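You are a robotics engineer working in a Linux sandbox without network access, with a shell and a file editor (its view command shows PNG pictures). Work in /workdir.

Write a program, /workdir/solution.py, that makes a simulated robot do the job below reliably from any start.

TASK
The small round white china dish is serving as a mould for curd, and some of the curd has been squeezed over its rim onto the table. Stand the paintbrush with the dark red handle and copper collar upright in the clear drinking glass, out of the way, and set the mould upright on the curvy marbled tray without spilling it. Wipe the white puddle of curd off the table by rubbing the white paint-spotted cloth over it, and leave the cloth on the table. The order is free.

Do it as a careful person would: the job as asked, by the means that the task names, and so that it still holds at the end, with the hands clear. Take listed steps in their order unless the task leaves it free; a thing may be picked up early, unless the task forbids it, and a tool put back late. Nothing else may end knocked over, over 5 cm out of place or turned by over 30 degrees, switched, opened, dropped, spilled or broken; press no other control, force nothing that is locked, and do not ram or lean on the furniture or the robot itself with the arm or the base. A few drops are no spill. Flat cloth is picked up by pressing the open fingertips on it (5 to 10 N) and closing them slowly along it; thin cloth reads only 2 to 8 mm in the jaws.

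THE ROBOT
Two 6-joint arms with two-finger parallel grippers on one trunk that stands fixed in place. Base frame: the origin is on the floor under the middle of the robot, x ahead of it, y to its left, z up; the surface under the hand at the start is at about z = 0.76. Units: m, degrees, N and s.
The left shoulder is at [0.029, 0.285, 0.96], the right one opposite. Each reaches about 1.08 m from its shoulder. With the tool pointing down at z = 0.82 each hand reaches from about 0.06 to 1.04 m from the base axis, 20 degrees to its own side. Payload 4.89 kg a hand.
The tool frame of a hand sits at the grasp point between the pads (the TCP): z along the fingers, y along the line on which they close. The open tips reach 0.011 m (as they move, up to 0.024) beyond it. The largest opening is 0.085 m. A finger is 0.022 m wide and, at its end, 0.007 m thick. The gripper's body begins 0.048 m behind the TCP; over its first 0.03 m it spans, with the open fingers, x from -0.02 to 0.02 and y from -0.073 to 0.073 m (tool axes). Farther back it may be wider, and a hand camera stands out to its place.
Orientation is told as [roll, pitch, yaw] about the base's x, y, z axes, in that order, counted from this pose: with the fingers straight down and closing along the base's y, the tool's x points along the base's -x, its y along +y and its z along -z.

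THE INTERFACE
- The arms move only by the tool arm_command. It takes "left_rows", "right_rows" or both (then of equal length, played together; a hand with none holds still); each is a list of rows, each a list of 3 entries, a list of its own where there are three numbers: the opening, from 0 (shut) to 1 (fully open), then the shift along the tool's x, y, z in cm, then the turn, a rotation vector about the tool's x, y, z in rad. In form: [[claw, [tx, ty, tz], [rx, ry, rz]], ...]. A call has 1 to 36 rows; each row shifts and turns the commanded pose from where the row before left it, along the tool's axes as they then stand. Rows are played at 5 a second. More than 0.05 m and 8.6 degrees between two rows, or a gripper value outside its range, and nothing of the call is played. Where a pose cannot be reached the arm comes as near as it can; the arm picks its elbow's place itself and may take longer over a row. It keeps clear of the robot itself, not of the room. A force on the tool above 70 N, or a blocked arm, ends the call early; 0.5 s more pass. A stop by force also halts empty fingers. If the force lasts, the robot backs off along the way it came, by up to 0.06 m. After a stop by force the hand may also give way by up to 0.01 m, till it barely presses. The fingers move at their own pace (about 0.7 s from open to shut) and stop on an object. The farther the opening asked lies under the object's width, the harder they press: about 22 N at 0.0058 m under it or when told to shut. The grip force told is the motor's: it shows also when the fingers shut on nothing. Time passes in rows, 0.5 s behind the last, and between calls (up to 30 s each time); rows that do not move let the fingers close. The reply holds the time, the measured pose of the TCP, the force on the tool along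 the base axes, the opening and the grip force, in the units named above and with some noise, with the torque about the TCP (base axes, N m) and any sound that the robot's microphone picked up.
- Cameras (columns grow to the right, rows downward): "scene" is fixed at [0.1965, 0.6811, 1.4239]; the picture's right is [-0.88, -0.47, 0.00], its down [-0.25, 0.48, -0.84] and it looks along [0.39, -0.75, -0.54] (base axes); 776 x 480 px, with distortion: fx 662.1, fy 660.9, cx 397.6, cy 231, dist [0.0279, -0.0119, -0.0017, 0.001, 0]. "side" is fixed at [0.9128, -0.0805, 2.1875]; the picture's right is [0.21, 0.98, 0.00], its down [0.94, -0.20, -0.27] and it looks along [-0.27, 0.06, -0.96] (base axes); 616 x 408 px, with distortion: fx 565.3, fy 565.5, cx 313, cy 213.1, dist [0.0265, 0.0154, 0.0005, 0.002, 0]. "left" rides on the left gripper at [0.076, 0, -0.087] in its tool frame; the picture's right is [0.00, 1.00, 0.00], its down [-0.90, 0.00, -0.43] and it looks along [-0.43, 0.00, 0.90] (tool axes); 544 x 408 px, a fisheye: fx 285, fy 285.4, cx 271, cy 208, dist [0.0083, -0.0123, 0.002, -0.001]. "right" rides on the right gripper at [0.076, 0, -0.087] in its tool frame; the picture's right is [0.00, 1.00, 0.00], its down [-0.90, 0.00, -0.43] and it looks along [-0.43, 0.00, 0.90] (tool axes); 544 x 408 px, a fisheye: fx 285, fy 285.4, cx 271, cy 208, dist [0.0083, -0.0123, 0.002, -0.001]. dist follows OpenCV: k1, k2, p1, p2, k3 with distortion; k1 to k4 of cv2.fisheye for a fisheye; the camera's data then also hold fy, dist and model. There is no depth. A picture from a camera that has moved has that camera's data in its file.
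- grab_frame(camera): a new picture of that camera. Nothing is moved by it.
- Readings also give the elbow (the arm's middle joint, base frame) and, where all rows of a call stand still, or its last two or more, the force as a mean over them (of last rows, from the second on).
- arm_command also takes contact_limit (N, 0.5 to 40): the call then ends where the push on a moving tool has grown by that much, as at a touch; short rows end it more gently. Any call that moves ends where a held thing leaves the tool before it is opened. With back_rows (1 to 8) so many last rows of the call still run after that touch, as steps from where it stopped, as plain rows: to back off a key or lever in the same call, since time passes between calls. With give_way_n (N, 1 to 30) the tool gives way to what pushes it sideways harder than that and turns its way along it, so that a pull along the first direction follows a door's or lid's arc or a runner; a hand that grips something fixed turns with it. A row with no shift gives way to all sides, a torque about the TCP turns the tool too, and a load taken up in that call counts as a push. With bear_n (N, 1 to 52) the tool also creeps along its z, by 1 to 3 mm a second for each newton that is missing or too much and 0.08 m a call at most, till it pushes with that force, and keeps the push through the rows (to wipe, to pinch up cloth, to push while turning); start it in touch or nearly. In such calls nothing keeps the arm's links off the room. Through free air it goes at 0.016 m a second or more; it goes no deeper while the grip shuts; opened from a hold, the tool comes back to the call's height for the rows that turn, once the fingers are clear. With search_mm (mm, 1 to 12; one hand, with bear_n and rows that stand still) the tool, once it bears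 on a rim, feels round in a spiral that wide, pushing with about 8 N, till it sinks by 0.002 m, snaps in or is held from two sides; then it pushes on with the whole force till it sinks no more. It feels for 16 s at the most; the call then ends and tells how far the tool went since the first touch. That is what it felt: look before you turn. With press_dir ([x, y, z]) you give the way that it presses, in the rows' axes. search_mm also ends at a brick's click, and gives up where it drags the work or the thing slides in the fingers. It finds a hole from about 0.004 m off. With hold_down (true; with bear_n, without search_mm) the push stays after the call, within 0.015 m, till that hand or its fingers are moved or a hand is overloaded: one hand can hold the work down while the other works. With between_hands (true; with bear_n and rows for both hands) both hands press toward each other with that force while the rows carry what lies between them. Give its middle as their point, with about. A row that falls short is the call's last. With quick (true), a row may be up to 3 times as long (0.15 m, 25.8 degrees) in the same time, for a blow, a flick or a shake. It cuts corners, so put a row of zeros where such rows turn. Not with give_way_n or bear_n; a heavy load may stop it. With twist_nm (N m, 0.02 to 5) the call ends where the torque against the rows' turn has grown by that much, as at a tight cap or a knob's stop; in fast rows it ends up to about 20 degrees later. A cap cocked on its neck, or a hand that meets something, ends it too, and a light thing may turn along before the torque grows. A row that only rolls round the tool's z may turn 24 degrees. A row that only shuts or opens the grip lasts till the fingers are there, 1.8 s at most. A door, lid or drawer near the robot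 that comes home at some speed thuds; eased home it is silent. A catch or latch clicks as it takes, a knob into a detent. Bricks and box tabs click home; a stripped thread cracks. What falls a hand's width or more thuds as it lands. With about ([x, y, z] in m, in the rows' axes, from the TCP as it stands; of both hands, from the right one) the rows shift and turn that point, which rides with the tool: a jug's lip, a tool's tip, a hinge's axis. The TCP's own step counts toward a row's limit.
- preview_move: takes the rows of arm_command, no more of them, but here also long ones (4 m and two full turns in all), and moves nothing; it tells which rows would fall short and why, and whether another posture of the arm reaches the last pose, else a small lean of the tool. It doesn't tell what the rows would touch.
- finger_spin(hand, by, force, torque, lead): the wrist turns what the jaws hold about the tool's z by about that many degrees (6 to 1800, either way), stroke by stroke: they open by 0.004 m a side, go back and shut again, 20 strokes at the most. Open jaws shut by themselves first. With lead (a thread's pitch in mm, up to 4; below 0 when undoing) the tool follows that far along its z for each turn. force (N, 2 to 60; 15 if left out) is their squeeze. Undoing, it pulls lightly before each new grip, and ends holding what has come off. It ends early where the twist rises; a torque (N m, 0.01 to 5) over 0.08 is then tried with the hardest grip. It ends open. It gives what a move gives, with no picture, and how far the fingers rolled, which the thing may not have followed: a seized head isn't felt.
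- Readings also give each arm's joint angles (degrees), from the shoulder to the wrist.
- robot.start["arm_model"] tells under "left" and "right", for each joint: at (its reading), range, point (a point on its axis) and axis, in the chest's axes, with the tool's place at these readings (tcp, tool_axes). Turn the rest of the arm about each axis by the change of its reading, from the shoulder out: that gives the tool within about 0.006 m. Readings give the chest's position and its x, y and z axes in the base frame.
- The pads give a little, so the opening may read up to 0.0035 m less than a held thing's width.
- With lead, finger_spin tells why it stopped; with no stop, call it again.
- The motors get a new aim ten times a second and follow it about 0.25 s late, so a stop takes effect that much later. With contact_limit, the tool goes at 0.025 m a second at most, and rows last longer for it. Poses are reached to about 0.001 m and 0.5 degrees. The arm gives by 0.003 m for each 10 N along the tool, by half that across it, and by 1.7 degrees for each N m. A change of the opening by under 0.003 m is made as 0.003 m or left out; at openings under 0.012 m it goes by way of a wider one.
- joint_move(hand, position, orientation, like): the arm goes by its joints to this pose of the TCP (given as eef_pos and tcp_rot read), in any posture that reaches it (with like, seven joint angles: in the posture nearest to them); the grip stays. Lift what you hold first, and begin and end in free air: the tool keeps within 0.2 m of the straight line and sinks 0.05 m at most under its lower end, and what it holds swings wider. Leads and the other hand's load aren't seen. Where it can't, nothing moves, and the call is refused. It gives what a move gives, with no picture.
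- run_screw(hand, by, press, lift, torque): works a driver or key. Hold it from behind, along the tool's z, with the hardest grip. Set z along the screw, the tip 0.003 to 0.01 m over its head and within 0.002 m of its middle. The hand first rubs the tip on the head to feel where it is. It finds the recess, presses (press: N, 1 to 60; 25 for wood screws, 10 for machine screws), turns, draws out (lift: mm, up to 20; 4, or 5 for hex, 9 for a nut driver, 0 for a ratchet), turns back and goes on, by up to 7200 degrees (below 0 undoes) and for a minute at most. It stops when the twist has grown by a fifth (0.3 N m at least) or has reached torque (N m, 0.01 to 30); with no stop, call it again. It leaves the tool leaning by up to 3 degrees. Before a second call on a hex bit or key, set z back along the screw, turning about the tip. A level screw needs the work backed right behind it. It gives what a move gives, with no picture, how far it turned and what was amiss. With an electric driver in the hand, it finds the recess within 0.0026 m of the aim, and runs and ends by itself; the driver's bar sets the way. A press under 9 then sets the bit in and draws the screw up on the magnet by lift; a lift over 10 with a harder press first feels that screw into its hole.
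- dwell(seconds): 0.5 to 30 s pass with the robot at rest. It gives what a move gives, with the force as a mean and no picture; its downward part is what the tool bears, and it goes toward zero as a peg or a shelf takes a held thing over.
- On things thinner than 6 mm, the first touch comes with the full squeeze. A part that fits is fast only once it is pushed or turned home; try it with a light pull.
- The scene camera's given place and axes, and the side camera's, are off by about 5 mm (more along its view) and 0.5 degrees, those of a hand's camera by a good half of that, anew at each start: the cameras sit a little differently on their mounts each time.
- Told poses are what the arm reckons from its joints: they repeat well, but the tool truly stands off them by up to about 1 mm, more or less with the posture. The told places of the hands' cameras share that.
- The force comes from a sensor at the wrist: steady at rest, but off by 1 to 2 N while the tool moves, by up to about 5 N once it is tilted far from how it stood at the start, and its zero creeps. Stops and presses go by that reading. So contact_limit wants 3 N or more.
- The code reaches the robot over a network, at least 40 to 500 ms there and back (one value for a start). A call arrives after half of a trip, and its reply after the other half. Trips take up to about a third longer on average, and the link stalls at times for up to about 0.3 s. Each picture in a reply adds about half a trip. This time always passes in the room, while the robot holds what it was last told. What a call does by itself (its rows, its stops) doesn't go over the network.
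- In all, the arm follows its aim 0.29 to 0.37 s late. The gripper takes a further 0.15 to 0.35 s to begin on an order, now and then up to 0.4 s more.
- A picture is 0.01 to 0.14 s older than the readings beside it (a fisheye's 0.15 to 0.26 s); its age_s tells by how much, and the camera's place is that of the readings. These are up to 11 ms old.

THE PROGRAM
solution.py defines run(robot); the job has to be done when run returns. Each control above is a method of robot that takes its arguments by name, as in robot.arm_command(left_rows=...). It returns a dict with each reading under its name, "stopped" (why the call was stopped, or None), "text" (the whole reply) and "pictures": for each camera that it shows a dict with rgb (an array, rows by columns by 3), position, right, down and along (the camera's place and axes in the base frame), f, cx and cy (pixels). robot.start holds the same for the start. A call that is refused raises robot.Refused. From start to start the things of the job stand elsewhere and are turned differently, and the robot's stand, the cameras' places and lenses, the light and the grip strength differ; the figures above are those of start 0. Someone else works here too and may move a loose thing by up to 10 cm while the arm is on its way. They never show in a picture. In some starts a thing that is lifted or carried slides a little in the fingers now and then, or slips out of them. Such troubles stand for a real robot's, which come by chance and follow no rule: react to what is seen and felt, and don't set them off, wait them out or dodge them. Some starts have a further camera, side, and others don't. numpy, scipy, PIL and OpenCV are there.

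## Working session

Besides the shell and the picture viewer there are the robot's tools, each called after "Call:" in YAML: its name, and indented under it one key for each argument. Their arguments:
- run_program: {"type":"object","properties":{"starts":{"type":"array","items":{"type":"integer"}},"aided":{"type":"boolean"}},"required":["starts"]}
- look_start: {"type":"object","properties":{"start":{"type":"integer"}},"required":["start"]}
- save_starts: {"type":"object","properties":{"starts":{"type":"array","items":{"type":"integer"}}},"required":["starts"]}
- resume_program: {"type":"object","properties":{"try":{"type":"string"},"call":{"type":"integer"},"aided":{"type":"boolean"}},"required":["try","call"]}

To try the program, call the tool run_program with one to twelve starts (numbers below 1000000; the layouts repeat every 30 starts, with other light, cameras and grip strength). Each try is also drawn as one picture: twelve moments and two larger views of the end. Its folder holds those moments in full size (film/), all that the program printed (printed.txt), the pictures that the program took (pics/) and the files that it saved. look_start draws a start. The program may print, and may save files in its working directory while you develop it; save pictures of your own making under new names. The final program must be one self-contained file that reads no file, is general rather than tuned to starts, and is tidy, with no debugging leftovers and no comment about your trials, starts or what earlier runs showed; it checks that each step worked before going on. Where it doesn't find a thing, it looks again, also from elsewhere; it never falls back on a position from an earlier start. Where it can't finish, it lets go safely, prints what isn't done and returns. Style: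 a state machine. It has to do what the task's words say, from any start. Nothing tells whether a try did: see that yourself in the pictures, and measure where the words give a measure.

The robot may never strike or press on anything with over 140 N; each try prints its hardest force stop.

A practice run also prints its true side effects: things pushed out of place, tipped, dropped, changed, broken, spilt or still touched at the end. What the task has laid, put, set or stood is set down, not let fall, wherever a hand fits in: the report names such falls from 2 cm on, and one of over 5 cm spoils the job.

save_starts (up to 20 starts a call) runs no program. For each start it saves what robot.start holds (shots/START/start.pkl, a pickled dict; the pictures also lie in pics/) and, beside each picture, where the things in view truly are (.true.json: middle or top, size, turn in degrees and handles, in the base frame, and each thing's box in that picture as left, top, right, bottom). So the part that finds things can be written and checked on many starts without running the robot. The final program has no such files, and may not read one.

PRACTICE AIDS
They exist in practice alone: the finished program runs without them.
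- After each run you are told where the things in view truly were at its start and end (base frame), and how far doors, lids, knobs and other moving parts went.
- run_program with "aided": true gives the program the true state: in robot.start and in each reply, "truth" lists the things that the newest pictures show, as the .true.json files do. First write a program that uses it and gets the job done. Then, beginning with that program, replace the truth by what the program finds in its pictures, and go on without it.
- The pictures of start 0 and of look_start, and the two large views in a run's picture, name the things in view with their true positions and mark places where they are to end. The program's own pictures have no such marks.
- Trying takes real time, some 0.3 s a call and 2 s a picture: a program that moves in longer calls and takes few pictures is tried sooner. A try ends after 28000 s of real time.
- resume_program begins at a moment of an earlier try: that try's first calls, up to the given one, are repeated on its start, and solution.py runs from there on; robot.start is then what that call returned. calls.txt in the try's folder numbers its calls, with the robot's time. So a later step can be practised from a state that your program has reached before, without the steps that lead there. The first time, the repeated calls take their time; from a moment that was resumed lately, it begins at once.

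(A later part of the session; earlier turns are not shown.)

```bash
cd /workdir; mkdir -p dev view; cat > dev/table.py <<'E'
import json,pickle,glob,os,sys
import numpy as np
def truth(s):
    T={}
    for f in sorted(glob.glob(f'/workdir/shots/{s}/pics/*.true.json')):
        for t in json.load(open(f))['things']:
            T.setdefault(t['name'],t)
    return T
if __name__=='__main__':
  names=set()
  for s in range(30):
    T=truth(s); st=pickle.load(open(f'shots/{s}/start.pkl','rb'))
    names|=set(T)
    print('==',s,list(st['pictures']),st['left_eef_pos'],st['right_eef_pos'],st['chest position'], st['pictures']['scene']['position'])
    for n in ['dark red round brush','water glass','china mixing dish','marbled tray','blotting cloth','white table']:
        t=T.get(n)
        if t is None: print('   ',n,'MISSING'); continue
        print('   ',n[:14].ljust(14),{k:v for k,v in t.items() if k in('centre','top','size','yaw','tilt','foot_top_z','corners','top_z')})
  print(names)
E
python3 dev/table.py
```

```text
== 0 ['scene', 'right', 'left', 'side'] [0.5332, 0.174, 1.1075] [0.5997, -0.2683, 1.1646] [0.0002, -0.0, 0.9597] [0.1965 0.6811 1.4239]
    dark red round {'centre': [0.796, 0.212, 0.782], 'size': [0.008, 0.008, 0.177], 'yaw': -2.0, 'tilt': 90, 'foot_top_z': [0.778, 0.786]}
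    water glass    {'centre': [0.633, -0.165, 0.806], 'size': [0.08, 0.078, 0.092], 'yaw': 172.0, 'tilt': 0, 'foot_top_z': [0.76, 0.852]}
    china mixing d {'centre': [0.59, -0.28, 0.773], 'size': [0.086, 0.084, 0.027], 'yaw': 65.0, 'tilt': 0, 'foot_top_z': [0.76, 0.787]}
    marbled tray   {'centre': [0.851, 0.216, 0.77], 'size': [0.142, 0.226, 0.02], 'yaw': -90.0, 'tilt': 0, 'foot_top_z': [0.76, 0.78]}
    blotting cloth {'centre': [0.638, 0.013, 0.763], 'corners': [[0.725, -0.064, 0.766], [0.713, 0.102, 0.763], [0.546, 0.092, 0.763], [0.558, -0.075, 0.763]], 'top_z': 0.766}
    white table    {'top': [0.775, 0.4, 0.76], 'size': [1.46, 0.95], 'yaw': -90.0}
== 1 ['scene', 'right', 'left', 'side'] [0.5202, 0.2087, 1.0699] [0.5255, -0.1949, 1.0745] [-0.0001, -0.0001, 0.9599] [ 1.0526 -0.5261  1.5218]
    dark red round {'centre': [0.796, 0.212, 0.782], 'size': [0.008, 0.008, 0.177], 'yaw': -2.0, 'tilt': 90, 'foot_top_z': [0.778, 0.786]}
    water glass    {'centre': [0.835, 0.055, 0.806], 'size': [0.08, 0.078, 0.092], 'yaw': 111.0, 'tilt': 0, 'foot_top_z': [0.76, 0.852]}
    china mixing d {'centre': [0.563, -0.237, 0.773], 'size': [0.086, 0.084, 0.027], 'yaw': -85.0, 'tilt': 0, 'foot_top_z': [0.76, 0.787]}
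    marbled tray   {'centre': [0.851, 0.216, 0.77], 'size': [0.142, 0.226, 0.02], 'yaw': -90.0, 'tilt': 0, 'foot_top_z': [0.76, 0.78]}
    blotting cloth {'centre': [0.638, 0.013, 0.763], 'corners': [[0.725, -0.064, 0.766], [0.713, 0.103, 0.763], [0.546, 0.092, 0.763], [0.559, -0.075, 0.763]], 'top_z': 0.766}
    white table    {'top': [0.775, 0.4, 0.76], 'size': [1.46, 0.95], 'yaw': -90.0}
== 2 ['scene', 'right', 'left', 'side'] [0.5867, 0.2277, 1.0719] [0.5667, -0.2627, 1.1272] [-0.0, 0.0001, 0.9599] [ 1.0474 -0.4362  1.6259]
    dark red round {'centre': [0.796, 0.162, 0.782], 'size': [0.008, 0.008, 0.177], 'yaw': -2.0, 'tilt': 90, 'foot_top_z': [0.778, 0.786]}
    water glass    {'centre': [0.927, -0.046, 0.806], 'size': [0.08, 0.078, 0.092], 'yaw': 163.0, 'tilt': 0, 'foot_top_z': [0.76, 0.852]}
    china mixing d {'centre': [0.403, -0.229, 0.773], 'size': [0.086, 0.084, 0.027], 'yaw': 67.0, 'tilt': 0, 'foot_top_z': [0.76, 0.787]}
    marbled tray   {'centre': [0.851, 0.166, 0.77], 'size': [0.142, 0.226, 0.02], 'yaw': -90.0, 'tilt': 0, 'foot_top_z': [0.76, 0.78]}
    blotting cloth {'centre': [0.638, -0.037, 0.763], 'corners': [[0.725, -0.114, 0.766], [0.713, 0.052, 0.763], [0.546, 0.042, 0.763], [0.558, -0.125, 0.763]], 'top_z': 0.766}
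    white table    {'top': [0.775, 0.35, 0.76], 'size': [1.46, 0.95], 'yaw': -90.0}
== 3 ['scene', 'right', 'left', 'side'] [0.6092, 0.2794, 1.1216] [0.5039, -0.2461, 1.0971] [0.0, -0.0001, 0.96] [1.3428 0.5648 1.7917]
    dark red round {'centre': [0.796, 0.162, 0.782], 'size': [0.008, 0.008, 0.177], 'yaw': -2.0, 'tilt': 90, 'foot_top_z': [0.778, 0.786]}
    water glass    {'centre': [0.862, -0.171, 0.806], 'size': [0.08, 0.078, 0.092], 'yaw': -146.0, 'tilt': 0, 'foot_top_z': [0.76, 0.852]}
    china mixing d {'centre': [0.382, -0.231, 0.773], 'size': [0.086, 0.084, 0.027], 'yaw': 173.0, 'tilt': 0, 'foot_top_z': [0.76, 0.787]}
    marbled tray   {'centre': [0.851, 0.166, 0.77], 'size': [0.142, 0.226, 0.02], 'yaw': -90.0, 'tilt': 0, 'foot_top_z': [0.76, 0.78]}
    blotting cloth {'centre': [0.638, -0.037, 0.763], 'corners': [[0.725, -0.114, 0.766], [0.713, 0.052, 0.763], [0.546, 0.042, 0.763], [0.558, -0.125, 0.763]], 'top_z': 0.766}
    white table    {'top': [0.775, 0.35, 0.76], 'size': [1.46, 0.95], 'yaw': -90.0}
== 4 ['scene', 'right', 'left', 'side'] [0.5304, 0.1796, 1.1332] [0.5212, -0.2055, 1.1307] [0.0001, -0.0001, 0.9597] [ 0.8602 -0.5609  1.6865]
    dark red round {'centre': [0.846, 0.162, 0.782], 'size': [0.008, 0.008, 0.177], 'yaw': -2.0, 'tilt': 90, 'foot_top_z': [0.778, 0.786]}
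    water glass    {'centre': [0.994, -0.054, 0.806], 'size': [0.08, 0.078, 0.092], 'yaw': 2.0, 'tilt': 0, 'foot_top_z': [0.76, 0.852]}
    china mixing d {'centre': [0.648, -0.314, 0.773], 'size': [0.086, 0.084, 0.027], 'yaw': -157.0, 'tilt': 0, 'foot_top_z': [0.76, 0.787]}
    marbled tray   {'centre': [0.901, 0.166, 0.77], 'size': [0.142, 0.226, 0.02], 'yaw': -90.0, 'tilt': 0, 'foot_top_z': [0.76, 0.78]}
    blotting cloth {'centre': [0.688, -0.037, 0.763], 'corners': [[0.775, -0.114, 0.766], [0.763, 0.052, 0.763], [0.596, 0.042, 0.763], [0.608, -0.125, 0.763]], 'top_z': 0.766}
    white table    {'top': [0.825, 0.35, 0.76], 'size': [1.46, 0.95], 'yaw': -90.0}
== 5 ['scene', 'right', 'left', 'side'] [0.5242, 0.1993, 1.1062] [0.5705, -0.2546, 1.1011] [-0.0002, -0.0, 0.9599] [1.2324 0.4645 1.4428]
    dark red round {'centre': [0.846, 0.162, 0.782], 'size': [0.008, 0.008, 0.177], 'yaw': -2.0, 'tilt': 90, 'foot_top_z': [0.778, 0.786]}
    water glass    {'centre': [0.663, -0.193, 0.806], 'size': [0.08, 0.078, 0.092], 'yaw': -115.0, 'tilt': 0, 'foot_top_z': [0.76, 0.852]}
    china mixing d {'centre': [0.417, -0.157, 0.773], 'size': [0.086, 0.084, 0.027], 'yaw': 77.0, 'tilt': 0, 'foot_top_z': [0.76, 0.787]}
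    marbled tray   {'centre': [0.901, 0.166, 0.77], 'size': [0.142, 0.226, 0.02], 'yaw': -90.0, 'tilt': 0, 'foot_top_z': [0.76, 0.78]}
    blotting cloth {'centre': [0.688, -0.037, 0.763], 'corners': [[0.775, -0.114, 0.766], [0.763, 0.052, 0.763], [0.596, 0.042, 0.763], [0.608, -0.125, 0.763]], 'top_z': 0.766}
    white table    {'top': [0.825, 0.35, 0.76], 'size': [1.46, 0.95], 'yaw': -90.0}
== 6 ['scene', 'right', 'left', 'side'] [0.5437, 0.1376, 1.1324] [0.5912, -0.2517, 1.0938] [-0.0, 0.0002, 0.96] [ 1.1108 -0.6564  1.4309]
    dark red round {'centre': [0.796, 0.162, 0.782], 'size': [0.008, 0.008, 0.177], 'yaw': -2.0, 'tilt': 90, 'foot_top_z': [0.778, 0.786]}
    water glass    {'centre': [0.868, -0.173, 0.806], 'size': [0.08, 0.078, 0.092], 'yaw': -70.0, 'tilt': 0, 'foot_top_z': [0.76, 0.852]}
    china mixing d {'centre': [0.548, -0.345, 0.773], 'size': [0.086, 0.084, 0.027], 'yaw': 69.0, 'tilt': 0, 'foot_top_z': [0.76, 0.787]}
    marbled tray   {'centre': [0.851, 0.166, 0.77], 'size': [0.142, 0.226, 0.02], 'yaw': -90.0, 'tilt': 0, 'foot_top_z': [0.76, 0.78]}
    blotting cloth {'centre': [0.638, -0.037, 0.763], 'corners': [[0.725, -0.114, 0.766], [0.713, 0.052, 0.763], [0.546, 0.042, 0.763], [0.558, -0.125, 0.763]], 'top_z': 0.766}
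    white table    {'top': [0.775, 0.35, 0.76], 'size': [1.46, 0.95], 'yaw': -90.0}
== 7 ['scene', 'right', 'left', 'side'] [0.5269, 0.192, 1.0731] [0.59, -0.2633, 1.1586] [0.0001, -0.0001, 0.96] [1.0958 0.1388 1.6715]
    dark red round {'centre': [0.796, 0.112, 0.782], 'size': [0.008, 0.008, 0.177], 'yaw': -2.0, 'tilt': 90, 'foot_top_z': [0.778, 0.786]}
    water glass    {'centre': [0.926, -0.031, 0.806], 'size': [0.08, 0.078, 0.092], 'yaw': -4.0, 'tilt': 0, 'foot_top_z': [0.76, 0.852]}
    china mixing d {'centre': [0.559, -0.232, 0.773], 'size': [0.086, 0.084, 0.027], 'yaw': 168.0, 'tilt': 0, 'foot_top_z': [0.76, 0.787]}
    marbled tray   {'centre': [0.851, 0.116, 0.77], 'size': [0.142, 0.226, 0.02], 'yaw': -90.0, 'tilt': 0, 'foot_top_z': [0.76, 0.78]}
    blotting cloth {'centre': [0.638, -0.087, 0.763], 'corners': [[0.725, -0.164, 0.766], [0.713, 0.002, 0.763], [0.546, -0.008, 0.763], [0.558, -0.175, 0.763]], 'top_z': 0.766}
    white table    {'top': [0.775, 0.3, 0.76], 'size': [1.46, 0.95], 'yaw': -90.0}
== 8 ['scene', 'right', 'left', 'side'] [0.5348, 0.1666, 1.0899] [0.6471, -0.3439, 1.1246] [0.0002, 0.0001, 0.9601] [1.0909 0.1153 1.7272]
    dark red round {'centre': [0.796, 0.162, 0.782], 'size': [0.008, 0.008, 0.177], 'yaw': -2.0, 'tilt': 90, 'foot_top_z': [0.778, 0.786]}
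    water glass    {'centre': [0.882, -0.089, 0.806], 'size': [0.08, 0.078, 0.092], 'yaw': 121.0, 'tilt': 0, 'foot_top_z': [0.76, 0.852]}
    china mixing d {'centre': [0.32, -0.336, 0.773], 'size': [0.086, 0.084, 0.027], 'yaw': 108.0, 'tilt': 0, 'foot_top_z': [0.76, 0.787]}
    marbled tray   {'centre': [0.851, 0.166, 0.77], 'size': [0.142, 0.226, 0.02], 'yaw': -90.0, 'tilt': 0, 'foot_top_z': [0.76, 0.78]}
    blotting cloth {'centre': [0.638, -0.037, 0.763], 'corners': [[0.725, -0.114, 0.766], [0.713, 0.052, 0.763], [0.546, 0.042, 0.763], [0.558, -0.125, 0.763]], 'top_z': 0.766}
    white table    {'top': [0.775, 0.35, 0.76], 'size': [1.46, 0.95], 'yaw': -90.0}
== 9 ['scene', 'right', 'left', 'side'] [0.4671, 0.0818, 1.1454] [0.5849, -0.3336, 1.1231] [0.0001, -0.0, 0.96] [0.8548 0.3434 1.6868]
    dark red round {'centre': [0.746, 0.112, 0.782], 'size': [0.008, 0.008, 0.177], 'yaw': -2.0, 'tilt': 90, 'foot_top_z': [0.778, 0.786]}
    water glass    {'centre': [0.681, -0.336, 0.806], 'size': [0.08, 0.078, 0.092], 'yaw': 80.0, 'tilt': 0, 'foot_top_z': [0.76, 0.852]}
    china mixing d {'centre': [0.486, -0.369, 0.773], 'size': [0.086, 0.084, 0.027], 'yaw': -35.0, 'tilt': 0, 'foot_top_z': [0.76, 0.787]}
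    marbled tray   {'centre': [0.801, 0.116, 0.77], 'size': [0.142, 0.226, 0.02], 'yaw': -90.0, 'tilt': 0, 'foot_top_z': [0.76, 0.78]}
    blotting cloth {'centre': [0.588, -0.087, 0.763], 'corners': [[0.675, -0.164, 0.766], [0.663, 0.002, 0.763], [0.496, -0.008, 0.763], [0.508, -0.175, 0.763]], 'top_z': 0.766}
    white table    {'top': [0.725, 0.3, 0.76], 'size': [1.46, 0.95], 'yaw': -90.0}
== 10 ['scene', 'right', 'left', 'side'] [0.5155, 0.2201, 1.0816] [0.5719, -0.2149, 1.0724] [-0.0, -0.0001, 0.9601] [ 1.3214 -0.1187  1.5726]
    dark red round {'centre': [0.846, 0.162, 0.782], 'size': [0.008, 0.008, 0.177], 'yaw': -2.0, 'tilt': 90, 'foot_top_z': [0.778, 0.786]}
    water glass    {'centre': [0.867, -0.115, 0.806], 'size': [0.08, 0.078, 0.092], 'yaw': -93.0, 'tilt': 0, 'foot_top_z': [0.76, 0.852]}
    china mixing d {'centre': [0.407, -0.338, 0.773], 'size': [0.086, 0.084, 0.027], 'yaw': -77.0, 'tilt': 0, 'foot_top_z': [0.76, 0.787]}
    marbled tray   {'centre': [0.901, 0.166, 0.77], 'size': [0.142, 0.226, 0.02], 'yaw': -90.0, 'tilt': 0, 'foot_top_z': [0.76, 0.78]}
    blotting cloth {'centre': [0.688, -0.037, 0.763], 'corners': [[0.775, -0.114, 0.766], [0.763, 0.052, 0.763], [0.596, 0.042, 0.763], [0.608, -0.125, 0.763]], 'top_z': 0.766}
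    white table    {'top': [0.825, 0.35, 0.76], 'size': [1.46, 0.95], 'yaw': -90.0}
== 11 ['scene', 'right', 'left', 'side'] [0.528, 0.188, 1.1608] [0.5203, -0.2086, 1.1158] [-0.0001, -0.0, 0.9601] [1.1571 0.0472 1.7059]
    dark red round {'centre': [0.846, 0.162, 0.782], 'size': [0.008, 0.008, 0.177], 'yaw': -2.0, 'tilt': 90, 'foot_top_z': [0.778, 0.786]}
    water glass    {'centre': [0.819, -0.249, 0.806], 'size': [0.08, 0.078, 0.092], 'yaw': 77.0, 'tilt': 0, 'foot_top_z': [0.76, 0.852]}
    china mixing d {'centre': [0.401, -0.181, 0.773], 'size': [0.086, 0.084, 0.027], 'yaw': 80.0, 'tilt': 0, 'foot_top_z': [0.76, 0.787]}
    marbled tray   {'centre': [0.901, 0.166, 0.77], 'size': [0.142, 0.226, 0.02], 'yaw': -90.0, 'tilt': 0, 'foot_top_z': [0.76, 0.78]}
    blotting cloth {'centre': [0.688, -0.037, 0.763], 'corners': [[0.775, -0.114, 0.766], [0.763, 0.052, 0.763], [0.596, 0.042, 0.763], [0.608, -0.125, 0.763]], 'top_z': 0.766}
    white table    {'top': [0.825, 0.35, 0.76], 'size': [1.46, 0.95], 'yaw': -90.0}
== 12 ['scene', 'right', 'left', 'side'] [0.5356, 0.1642, 1.1411] [0.6091, -0.302, 1.1056] [-0.0, 0.0, 0.9601] [1.3053 0.0843 1.4913]
    dark red round {'centre': [0.796, 0.162, 0.782], 'size': [0.008, 0.008, 0.177], 'yaw': -2.0, 'tilt': 90, 'foot_top_z': [0.778, 0.786]}
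    water glass    {'centre': [0.792, -0.107, 0.806], 'size': [0.08, 0.078, 0.092], 'yaw': -74.0, 'tilt': 0, 'foot_top_z': [0.76, 0.852]}
    china mixing d {'centre': [0.589, -0.305, 0.773], 'size': [0.086, 0.084, 0.027], 'yaw': -109.0, 'tilt': 0, 'foot_top_z': [0.76, 0.787]}
    marbled tray   {'centre': [0.851, 0.166, 0.77], 'size': [0.142, 0.226, 0.02], 'yaw': -90.0, 'tilt': 0, 'foot_top_z': [0.76, 0.78]}
    blotting cloth {'centre': [0.638, -0.037, 0.763], 'corners': [[0.725, -0.114, 0.766], [0.713, 0.052, 0.763], [0.546, 0.042, 0.763], [0.558, -0.125, 0.763]], 'top_z': 0.766}
    white table    {'top': [0.775, 0.35, 0.76], 'size': [1.46, 0.95], 'yaw': -90.0}
== 13 ['scene', 'right', 'left', 'side'] [0.5348, 0.168, 1.1725] [0.5277, -0.1874, 1.1599] [0.0002, -0.0, 0.96] [0.9577 0.6671 1.4198]
    dark red round {'centre': [0.846, 0.162, 0.782], 'size': [0.008, 0.008, 0.177], 'yaw': -2.0, 'tilt': 90, 'foot_top_z': [0.778, 0.786]}
    water glass    {'centre': [0.89, -0.083, 0.806], 'size': [0.08, 0.078, 0.092], 'yaw': -85.0, 'tilt': 0, 'foot_top_z': [0.76, 0.852]}
    china mixing d {'centre': [0.578, -0.286, 0.773], 'size': [0.086, 0.084, 0.027], 'yaw': 112.0, 'tilt': 0, 'foot_top_z': [0.76, 0.787]}
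    marbled tray   {'centre': [0.901, 0.166, 0.77], 'size': [0.142, 0.226, 0.02], 'yaw': -90.0, 'tilt': 0, 'foot_top_z': [0.76, 0.78]}
    blotting cloth {'centre': [0.688, -0.037, 0.763], 'corners': [[0.775, -0.114, 0.766], [0.763, 0.053, 0.763], [0.596, 0.042, 0.763], [0.609, -0.125, 0.763]], 'top_z': 0.766}
    white table    {'top': [0.825, 0.35, 0.76], 'size': [1.46, 0.95], 'yaw': -90.0}
== 14 ['scene', 'right', 'left', 'side'] [0.5424, 0.2937, 1.1194] [0.6533, -0.2652, 1.0766] [-0.0, -0.0, 0.96] [0.9701 0.6526 1.4974]
    dark red round {'centre': [0.796, 0.212, 0.782], 'size': [0.008, 0.008, 0.177], 'yaw': -2.0, 'tilt': 90, 'foot_top_z': [0.778, 0.786]}
    water glass    {'centre': [0.684, -0.169, 0.806], 'size': [0.08, 0.078, 0.092], 'yaw': -171.0, 'tilt': 0, 'foot_top_z': [0.76, 0.852]}
    china mixing d {'centre': [0.396, -0.263, 0.773], 'size': [0.086, 0.084, 0.027], 'yaw': -1.0, 'tilt': 0, 'foot_top_z': [0.76, 0.787]}
    marbled tray   {'centre': [0.851, 0.216, 0.77], 'size': [0.142, 0.226, 0.02], 'yaw': -90.0, 'tilt': 0, 'foot_top_z': [0.76, 0.78]}
    blotting cloth {'centre': [0.638, 0.013, 0.763], 'corners': [[0.725, -0.064, 0.766], [0.713, 0.102, 0.763], [0.546, 0.092, 0.763], [0.558, -0.075, 0.763]], 'top_z': 0.766}
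    white table    {'top': [0.775, 0.4, 0.76], 'size': [1.46, 0.95], 'yaw': -90.0}
== 15 ['scene', 'right', 'left', 'side'] [0.5575, 0.2634, 1.1474] [0.5287, -0.1862, 1.1184] [0.0, 0.0, 0.9602] [0.3843 0.7947 1.4168]
    dark red round {'centre': [0.746, 0.162, 0.782], 'size': [0.008, 0.008, 0.177], 'yaw': -2.0, 'tilt': 90, 'foot_top_z': [0.778, 0.786]}
    water glass    {'centre': [0.828, 0.0, 0.806], 'size': [0.08, 0.078, 0.092], 'yaw': 102.0, 'tilt': 0, 'foot_top_z': [0.76, 0.852]}
    china mixing d {'centre': [0.347, -0.174, 0.773], 'size': [0.086, 0.084, 0.027], 'yaw': 54.0, 'tilt': 0, 'foot_top_z': [0.76, 0.787]}
    marbled tray   {'centre': [0.801, 0.166, 0.77], 'size': [0.142, 0.226, 0.02], 'yaw': -90.0, 'tilt': 0, 'foot_top_z': [0.76, 0.78]}
    blotting cloth {'centre': [0.588, -0.037, 0.763], 'corners': [[0.675, -0.114, 0.766], [0.663, 0.052, 0.763], [0.496, 0.042, 0.763], [0.508, -0.125, 0.763]], 'top_z': 0.766}
    white table    {'top': [0.725, 0.35, 0.76], 'size': [1.46, 0.95], 'yaw': -90.0}
== 16 ['scene', 'right', 'left', 'side'] [0.5228, 0.2027, 1.1585] [0.5727, -0.3401, 1.1445] [-0.0, -0.0001, 0.96] [ 0.2153 -0.7706  1.4274]
    dark red round {'centre': [0.796, 0.162, 0.782], 'size': [0.008, 0.008, 0.177], 'yaw': -2.0, 'tilt': 90, 'foot_top_z': [0.778, 0.786]}
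    water glass    {'centre': [0.89, -0.195, 0.806], 'size': [0.08, 0.078, 0.092], 'yaw': 81.0, 'tilt': 0, 'foot_top_z': [0.76, 0.852]}
    china mixing d {'centre': [0.509, -0.321, 0.773], 'size': [0.086, 0.084, 0.027], 'yaw': -46.0, 'tilt': 0, 'foot_top_z': [0.76, 0.787]}
    marbled tray   {'centre': [0.851, 0.166, 0.77], 'size': [0.142, 0.226, 0.02], 'yaw': -90.0, 'tilt': 0, 'foot_top_z': [0.76, 0.78]}
    blotting cloth {'centre': [0.638, -0.037, 0.763], 'corners': [[0.725, -0.114, 0.766], [0.713, 0.052, 0.763], [0.546, 0.042, 0.763], [0.558, -0.125, 0.763]], 'top_z': 0.766}
    white table    {'top': [0.775, 0.35, 0.76], 'size': [1.46, 0.95], 'yaw': -90.0}
== 17 ['scene', 'right', 'left', 'side'] [0.5239, 0.2005, 1.1082] [0.5864, -0.1785, 1.1246] [0.0, 0.0002, 0.9602] [1.0583 0.2084 1.7202]
    dark red round {'centre': [0.796, 0.162, 0.782], 'size': [0.008, 0.008, 0.177], 'yaw': -2.0, 'tilt': 90, 'foot_top_z': [0.778, 0.786]}
    water glass    {'centre': [0.883, -0.108, 0.806], 'size': [0.08, 0.078, 0.092], 'yaw': -81.0, 'tilt': 0, 'foot_top_z': [0.76, 0.852]}
    china mixing d {'centre': [0.312, -0.098, 0.773], 'size': [0.086, 0.084, 0.027], 'yaw': 0.0, 'tilt': 0, 'foot_top_z': [0.76, 0.787]}
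    marbled tray   {'centre': [0.851, 0.166, 0.77], 'size': [0.142, 0.226, 0.02], 'yaw': -90.0, 'tilt': 0, 'foot_top_z': [0.76, 0.78]}
    blotting cloth {'centre': [0.638, -0.037, 0.763], 'corners': [[0.725, -0.114, 0.766], [0.713, 0.052, 0.763], [0.546, 0.042, 0.763], [0.558, -0.125, 0.763]], 'top_z': 0.766}
    white table    {'top': [0.775, 0.35, 0.76], 'size': [1.46, 0.95], 'yaw': -90.0}
== 18 ['scene', 'right', 'left', 'side'] [0.4678, 0.0771, 1.1529] [0.4734, -0.3007, 1.1543] [0.0001, 0.0, 0.9602] [1.0581 0.276  1.6918]
    dark red round {'centre': [0.846, 0.112, 0.782], 'size': [0.008, 0.008, 0.177], 'yaw': -2.0, 'tilt': 90, 'foot_top_z': [0.778, 0.786]}
    water glass    {'centre': [0.735, -0.257, 0.806], 'size': [0.08, 0.078, 0.092], 'yaw': 94.0, 'tilt': 0, 'foot_top_z': [0.76, 0.852]}
    china mixing d {'centre': [0.393, -0.38, 0.773], 'size': [0.086, 0.084, 0.027], 'yaw': 144.0, 'tilt': 0, 'foot_top_z': [0.76, 0.787]}
    marbled tray   {'centre': [0.901, 0.116, 0.77], 'size': [0.142, 0.226, 0.02], 'yaw': -90.0, 'tilt': 0, 'foot_top_z': [0.76, 0.78]}
    blotting cloth {'centre': [0.688, -0.087, 0.763], 'corners': [[0.775, -0.164, 0.766], [0.763, 0.003, 0.763], [0.596, -0.008, 0.763], [0.609, -0.175, 0.763]], 'top_z': 0.766}
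    white table    {'top': [0.825, 0.3, 0.76], 'size': [1.46, 0.95], 'yaw': -90.0}
== 19 ['scene', 'right', 'left', 'side'] [0.6574, 0.358, 1.1015] [0.5404, -0.1503, 1.0982] [0.0001, 0.0003, 0.9599] [ 1.1682 -0.278   1.6625]
    dark red round {'centre': [0.796, 0.212, 0.782], 'size': [0.008, 0.008, 0.177], 'yaw': -2.0, 'tilt': 90, 'foot_top_z': [0.778, 0.786]}
    water glass    {'centre': [0.811, 0.044, 0.806], 'size': [0.08, 0.078, 0.092], 'yaw': -18.0, 'tilt': 0, 'foot_top_z': [0.76, 0.852]}
    china mixing d {'centre': [0.324, -0.281, 0.773], 'size': [0.086, 0.084, 0.027], 'yaw': 144.0, 'tilt': 0, 'foot_top_z': [0.76, 0.787]}
    marbled tray   {'centre': [0.851, 0.216, 0.77], 'size': [0.142, 0.226, 0.02], 'yaw': -90.0, 'tilt': 0, 'foot_top_z': [0.76, 0.78]}
    blotting cloth {'centre': [0.638, 0.013, 0.763], 'corners': [[0.725, -0.064, 0.766], [0.713, 0.102, 0.763], [0.546, 0.092, 0.763], [0.558, -0.075, 0.763]], 'top_z': 0.766}
    white table    {'top': [0.775, 0.4, 0.76], 'size': [1.46, 0.95], 'yaw': -90.0}
== 20 ['scene', 'right', 'left', 'side'] [0.5861, 0.294, 1.0882] [0.5441, -0.2659, 1.1625] [0.0, 0.0, 0.9601] [1.4788 0.3539 1.7494]
    dark red round {'centre': [0.796, 0.162, 0.782], 'size': [0.008, 0.008, 0.177], 'yaw': -2.0, 'tilt': 90, 'foot_top_z': [0.778, 0.786]}
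    water glass    {'centre': [0.798, -0.028, 0.806], 'size': [0.08, 0.078, 0.092], 'yaw': -2.0, 'tilt': 0, 'foot_top_z': [0.76, 0.852]}
    china mixing d {'centre': [0.479, -0.155, 0.773], 'size': [0.086, 0.084, 0.027], 'yaw': -13.0, 'tilt': 0, 'foot_top_z': [0.76, 0.787]}
    marbled tray   {'centre': [0.851, 0.166, 0.77], 'size': [0.142, 0.226, 0.02], 'yaw': -90.0, 'tilt': 0, 'foot_top_z': [0.76, 0.78]}
    blotting cloth {'centre': [0.638, -0.037, 0.763], 'corners': [[0.725, -0.114, 0.766], [0.713, 0.052, 0.763], [0.546, 0.042, 0.763], [0.558, -0.125, 0.763]], 'top_z': 0.766}
    white table    {'top': [0.775, 0.35, 0.76], 'size': [1.46, 0.95], 'yaw': -90.0}
== 21 ['scene', 'right', 'left', 'side'] [0.5306, 0.1794, 1.1696] [0.5083, -0.2367, 1.112] [-0.0001, -0.0, 0.9599] [1.004  0.4214 1.668 ]
    dark red round {'centre': [0.796, 0.162, 0.782], 'size': [0.008, 0.008, 0.177], 'yaw': -2.0, 'tilt': 90, 'foot_top_z': [0.778, 0.786]}
    water glass    {'centre': [0.994, -0.001, 0.806], 'size': [0.08, 0.078, 0.092], 'yaw': 70.0, 'tilt': 0, 'foot_top_z': [0.76, 0.852]}
    china mixing d {'centre': [0.584, -0.187, 0.773], 'size': [0.086, 0.084, 0.027], 'yaw': -84.0, 'tilt': 0, 'foot_top_z': [0.76, 0.787]}
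    marbled tray   {'centre': [0.851, 0.166, 0.77], 'size': [0.142, 0.226, 0.02], 'yaw': -90.0, 'tilt': 0, 'foot_top_z': [0.76, 0.78]}
    blotting cloth {'centre': [0.638, -0.037, 0.763], 'corners': [[0.725, -0.114, 0.766], [0.713, 0.052, 0.763], [0.546, 0.042, 0.763], [0.558, -0.125, 0.763]], 'top_z': 0.766}
    white table    {'top': [0.775, 0.35, 0.76], 'size': [1.46, 0.95], 'yaw': -90.0}
== 22 ['scene', 'right', 'left', 'side'] [0.5298, 0.1843, 1.1488] [0.4965, -0.2598, 1.1676] [-0.0001, 0.0, 0.9598] [1.0955 0.5677 1.4551]
    dark red round {'centre': [0.846, 0.162, 0.782], 'size': [0.008, 0.008, 0.177], 'yaw': -2.0, 'tilt': 90, 'foot_top_z': [0.778, 0.786]}
    water glass    {'centre': [0.752, -0.26, 0.806], 'size': [0.08, 0.078, 0.092], 'yaw': 10.0, 'tilt': 0, 'foot_top_z': [0.76, 0.852]}
    china mixing d {'centre': [0.62, -0.233, 0.773], 'size': [0.086, 0.084, 0.027], 'yaw': 160.0, 'tilt': 0, 'foot_top_z': [0.76, 0.787]}
    marbled tray   {'centre': [0.901, 0.166, 0.77], 'size': [0.142, 0.226, 0.02], 'yaw': -90.0, 'tilt': 0, 'foot_top_z': [0.76, 0.78]}
    blotting cloth {'centre': [0.688, -0.037, 0.763], 'corners': [[0.775, -0.114, 0.766], [0.763, 0.052, 0.763], [0.596, 0.042, 0.763], [0.608, -0.125, 0.763]], 'top_z': 0.766}
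    white table    {'top': [0.825, 0.35, 0.76], 'size': [1.46, 0.95], 'yaw': -90.0}
== 23 ['scene', 'right', 'left', 'side'] [0.5348, 0.1669, 1.1042] [0.4686, -0.3076, 1.1402] [0.0001, 0.0002, 0.9601] [ 1.1459 -0.4569  1.5455]
    dark red round {'centre': [0.746, 0.112, 0.782], 'size': [0.008, 0.008, 0.177], 'yaw': -2.0, 'tilt': 90, 'foot_top_z': [0.778, 0.786]}
    water glass    {'centre': [0.883, -0.061, 0.806], 'size': [0.08, 0.078, 0.092], 'yaw': 172.0, 'tilt': 0, 'foot_top_z': [0.76, 0.852]}
    china mixing d {'centre': [0.282, -0.338, 0.773], 'size': [0.086, 0.084, 0.027], 'yaw': -56.0, 'tilt': 0, 'foot_top_z': [0.76, 0.787]}
    marbled tray   {'centre': [0.801, 0.116, 0.77], 'size': [0.142, 0.226, 0.02], 'yaw': -90.0, 'tilt': 0, 'foot_top_z': [0.76, 0.78]}
    blotting cloth {'centre': [0.588, -0.087, 0.763], 'corners': [[0.675, -0.164, 0.766], [0.663, 0.003, 0.763], [0.496, -0.008, 0.763], [0.509, -0.175, 0.763]], 'top_z': 0.766}
    white table    {'top': [0.725, 0.3, 0.76], 'size': [1.46, 0.95], 'yaw': -90.0}
== 24 ['scene', 'right', 'left', 'side'] [0.5693, 0.3215, 1.1213] [0.5007, -0.2521, 1.1651] [-0.0003, 0.0001, 0.9599] [1.2353 0.4278 1.4808]
    dark red round {'centre': [0.846, 0.162, 0.782], 'size': [0.008, 0.008, 0.177], 'yaw': -2.0, 'tilt': 90, 'foot_top_z': [0.778, 0.786]}
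    water glass    {'centre': [0.959, 0.014, 0.806], 'size': [0.08, 0.078, 0.092], 'yaw': 167.0, 'tilt': 0, 'foot_top_z': [0.76, 0.852]}
    china mixing d {'centre': [0.659, -0.181, 0.773], 'size': [0.086, 0.084, 0.027], 'yaw': -76.0, 'tilt': 0, 'foot_top_z': [0.76, 0.787]}
    marbled tray   {'centre': [0.901, 0.166, 0.77], 'size': [0.142, 0.226, 0.02], 'yaw': -90.0, 'tilt': 0, 'foot_top_z': [0.76, 0.78]}
    blotting cloth {'centre': [0.688, -0.037, 0.763], 'corners': [[0.775, -0.114, 0.766], [0.763, 0.052, 0.763], [0.596, 0.042, 0.763], [0.608, -0.125, 0.763]], 'top_z': 0.766}
    white table    {'top': [0.825, 0.35, 0.76], 'size': [1.46, 0.95], 'yaw': -90.0}
== 25 ['scene', 'right', 'left', 'side'] [0.5083, 0.2359, 1.1041] [0.6701, -0.2724, 1.0715] [-0.0002, -0.0002, 0.96] [1.1398 0.5303 1.4383]
    dark red round {'centre': [0.846, 0.162, 0.782], 'size': [0.008, 0.008, 0.177], 'yaw': -2.0, 'tilt': 90, 'foot_top_z': [0.778, 0.786]}
    water glass    {'centre': [0.919, -0.094, 0.806], 'size': [0.08, 0.078, 0.092], 'yaw': 138.0, 'tilt': 0, 'foot_top_z': [0.76, 0.852]}
    china mixing d {'centre': [0.601, -0.304, 0.773], 'size': [0.086, 0.084, 0.027], 'yaw': 165.0, 'tilt': 0, 'foot_top_z': [0.76, 0.787]}
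    marbled tray   {'centre': [0.901, 0.166, 0.77], 'size': [0.142, 0.226, 0.02], 'yaw': -90.0, 'tilt': 0, 'foot_top_z': [0.76, 0.78]}
    blotting cloth {'centre': [0.688, -0.037, 0.763], 'corners': [[0.775, -0.114, 0.766], [0.763, 0.052, 0.763], [0.596, 0.042, 0.763], [0.608, -0.125, 0.763]], 'top_z': 0.766}
    white table    {'top': [0.825, 0.35, 0.76], 'size': [1.46, 0.95], 'yaw': -90.0}
== 26 ['scene', 'right', 'left', 'side'] [0.6514, 0.3216, 1.1067] [0.5933, -0.2939, 1.1384] [-0.0001, -0.0001, 0.96] [1.2425 0.131  1.6748]
    dark red round {'centre': [0.746, 0.162, 0.782], 'size': [0.008, 0.008, 0.177], 'yaw': -2.0, 'tilt': 90, 'foot_top_z': [0.778, 0.786]}
    water glass    {'centre': [0.96, 0.027, 0.806], 'size': [0.08, 0.078, 0.092], 'yaw': 160.0, 'tilt': 0, 'foot_top_z': [0.76, 0.852]}
    china mixing d {'centre': [0.295, -0.32, 0.773], 'size': [0.086, 0.084, 0.027], 'yaw': -65.0, 'tilt': 0, 'foot_top_z': [0.76, 0.787]}
    marbled tray   {'centre': [0.801, 0.166, 0.77], 'size': [0.142, 0.226, 0.02], 'yaw': -90.0, 'tilt': 0, 'foot_top_z': [0.76, 0.78]}
    blotting cloth {'centre': [0.588, -0.037, 0.763], 'corners': [[0.675, -0.114, 0.766], [0.663, 0.052, 0.763], [0.496, 0.042, 0.763], [0.508, -0.125, 0.763]], 'top_z': 0.766}
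    white table    {'top': [0.725, 0.35, 0.76], 'size': [1.46, 0.95], 'yaw': -90.0}
== 27 ['scene', 'right', 'left', 'side'] [0.5259, 0.1942, 1.1234] [0.5155, -0.2192, 1.146] [-0.0001, 0.0, 0.96] [ 1.1888 -0.4571  1.5114]
    dark red round {'centre': [0.846, 0.212, 0.782], 'size': [0.008, 0.008, 0.177], 'yaw': -2.0, 'tilt': 90, 'foot_top_z': [0.778, 0.786]}
    water glass    {'centre': [0.798, -0.202, 0.806], 'size': [0.08, 0.078, 0.092], 'yaw': -59.0, 'tilt': 0, 'foot_top_z': [0.76, 0.852]}
    china mixing d {'centre': [0.39, -0.207, 0.773], 'size': [0.086, 0.084, 0.027], 'yaw': -87.0, 'tilt': 0, 'foot_top_z': [0.76, 0.787]}
    marbled tray   {'centre': [0.901, 0.216, 0.77], 'size': [0.142, 0.226, 0.02], 'yaw': -90.0, 'tilt': 0, 'foot_top_z': [0.76, 0.78]}
    blotting cloth {'centre': [0.688, 0.013, 0.763], 'corners': [[0.775, -0.064, 0.766], [0.763, 0.102, 0.763], [0.596, 0.092, 0.763], [0.608, -0.075, 0.763]], 'top_z': 0.766}
    white table    {'top': [0.825, 0.4, 0.76], 'size': [1.46, 0.95], 'yaw': -90.0}
== 28 ['scene', 'right', 'left', 'side'] [0.5089, 0.2347, 1.1452] [0.5844, -0.2964, 1.1151] [-0.0001, 0.0, 0.96] [ 1.0692 -0.1702  1.6991]
    dark red round {'centre': [0.746, 0.162, 0.782], 'size': [0.008, 0.008, 0.177], 'yaw': -2.0, 'tilt': 90, 'foot_top_z': [0.778, 0.786]}
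    water glass    {'centre': [0.736, -0.1, 0.806], 'size': [0.08, 0.078, 0.092], 'yaw': 89.0, 'tilt': 0, 'foot_top_z': [0.76, 0.852]}
    china mixing d {'centre': [0.391, -0.338, 0.773], 'size': [0.086, 0.084, 0.027], 'yaw': -154.0, 'tilt': 0, 'foot_top_z': [0.76, 0.787]}
    marbled tray   {'centre': [0.801, 0.166, 0.77], 'size': [0.142, 0.226, 0.02], 'yaw': -90.0, 'tilt': 0, 'foot_top_z': [0.76, 0.78]}
    blotting cloth {'centre': [0.588, -0.037, 0.763], 'corners': [[0.675, -0.114, 0.766], [0.663, 0.052, 0.763], [0.496, 0.042, 0.763], [0.508, -0.125, 0.763]], 'top_z': 0.766}
    white table    {'top': [0.725, 0.35, 0.76], 'size': [1.46, 0.95], 'yaw': -90.0}
== 29 ['scene', 'right', 'left', 'side'] [0.5124, 0.2274, 1.1696] [0.5307, -0.1807, 1.1688] [-0.0001, -0.0001, 0.9599] [1.1219 0.5803 1.4595]
    dark red round {'centre': [0.846, 0.162, 0.782], 'size': [0.008, 0.008, 0.177], 'yaw': -2.0, 'tilt': 90, 'foot_top_z': [0.778, 0.786]}
    water glass    {'centre': [0.85, -0.186, 0.806], 'size': [0.08, 0.078, 0.092], 'yaw': 84.0, 'tilt': 0, 'foot_top_z': [0.76, 0.852]}
    china mixing d {'centre': [0.403, -0.19, 0.773], 'size': [0.086, 0.084, 0.027], 'yaw': 112.0, 'tilt': 0, 'foot_top_z': [0.76, 0.787]}
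    marbled tray   {'centre': [0.901, 0.166, 0.77], 'size': [0.142, 0.226, 0.02], 'yaw': -90.0, 'tilt': 0, 'foot_top_z': [0.76, 0.78]}
    blotting cloth {'centre': [0.688, -0.037, 0.763], 'corners': [[0.775, -0.114, 0.766], [0.763, 0.053, 0.763], [0.596, 0.042, 0.763], [0.609, -0.125, 0.763]], 'top_z': 0.766}
    white table    {'top': [0.825, 0.35, 0.76], 'size': [1.46, 0.95], 'yaw': -90.0}
{'white table', 'brush tuft', 'brush pot', 'water glass', 'fat wash brush', 'blue grey paint pan', 'lamp black paint pan', 'turquoise paint pan', 'fine detail brush', 'palette lid', 'rose paint pan', 'black round brush', 'china mixing dish', 'folding palette', 'blotting cloth', 'dark red round brush', 'long-haired rigger brush', 'scarlet paint pan', 'burnt sienna paint pan', 'orange paint pan', 'yellow ochre paint pan', 'violet paint pan', 'sap green paint pan', 'marbled tray'}
```

```bash
cd /workdir; cat > dev/mont.py <<'E'
import pickle,cv2,numpy as np
def mont(ims,cols,w,h,labels=None):
    rows=(len(ims)+cols-1)//cols
    M=np.zeros((rows*h,cols*w,3),np.uint8)
    for i,im in enumerate(ims):
        if im is None: continue
        s=min(w/im.shape[1],h/im.shape[0])
        r=cv2.resize(im,(int(im.shape[1]*s),int(im.shape[0]*s)),interpolation=cv2.INTER_AREA if s<1 else cv2.INTER_CUBIC)
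        if labels: cv2.putText(r,str(labels[i]),(4,18),0,0.6,(255,255,0),2)
        M[(i//cols)*h:(i//cols)*h+r.shape[0],(i%cols)*w:(i%cols)*w+r.shape[1]]=r
    return M
def save(p,im): cv2.imwrite(p,im[...,::-1] if im.ndim==3 else im)
if __name__=='__main__':
  for k in range(0,30,6):
    ims=[pickle.load(open(f'shots/{s}/start.pkl','rb'))['pictures']['scene']['rgb'] for s in range(k,k+6)]
    save(f'view/scene{k}.png',mont(ims,2,776,480,list(range(k,k+6))))
E
python3 dev/mont.py
```

```text
(no output)
```

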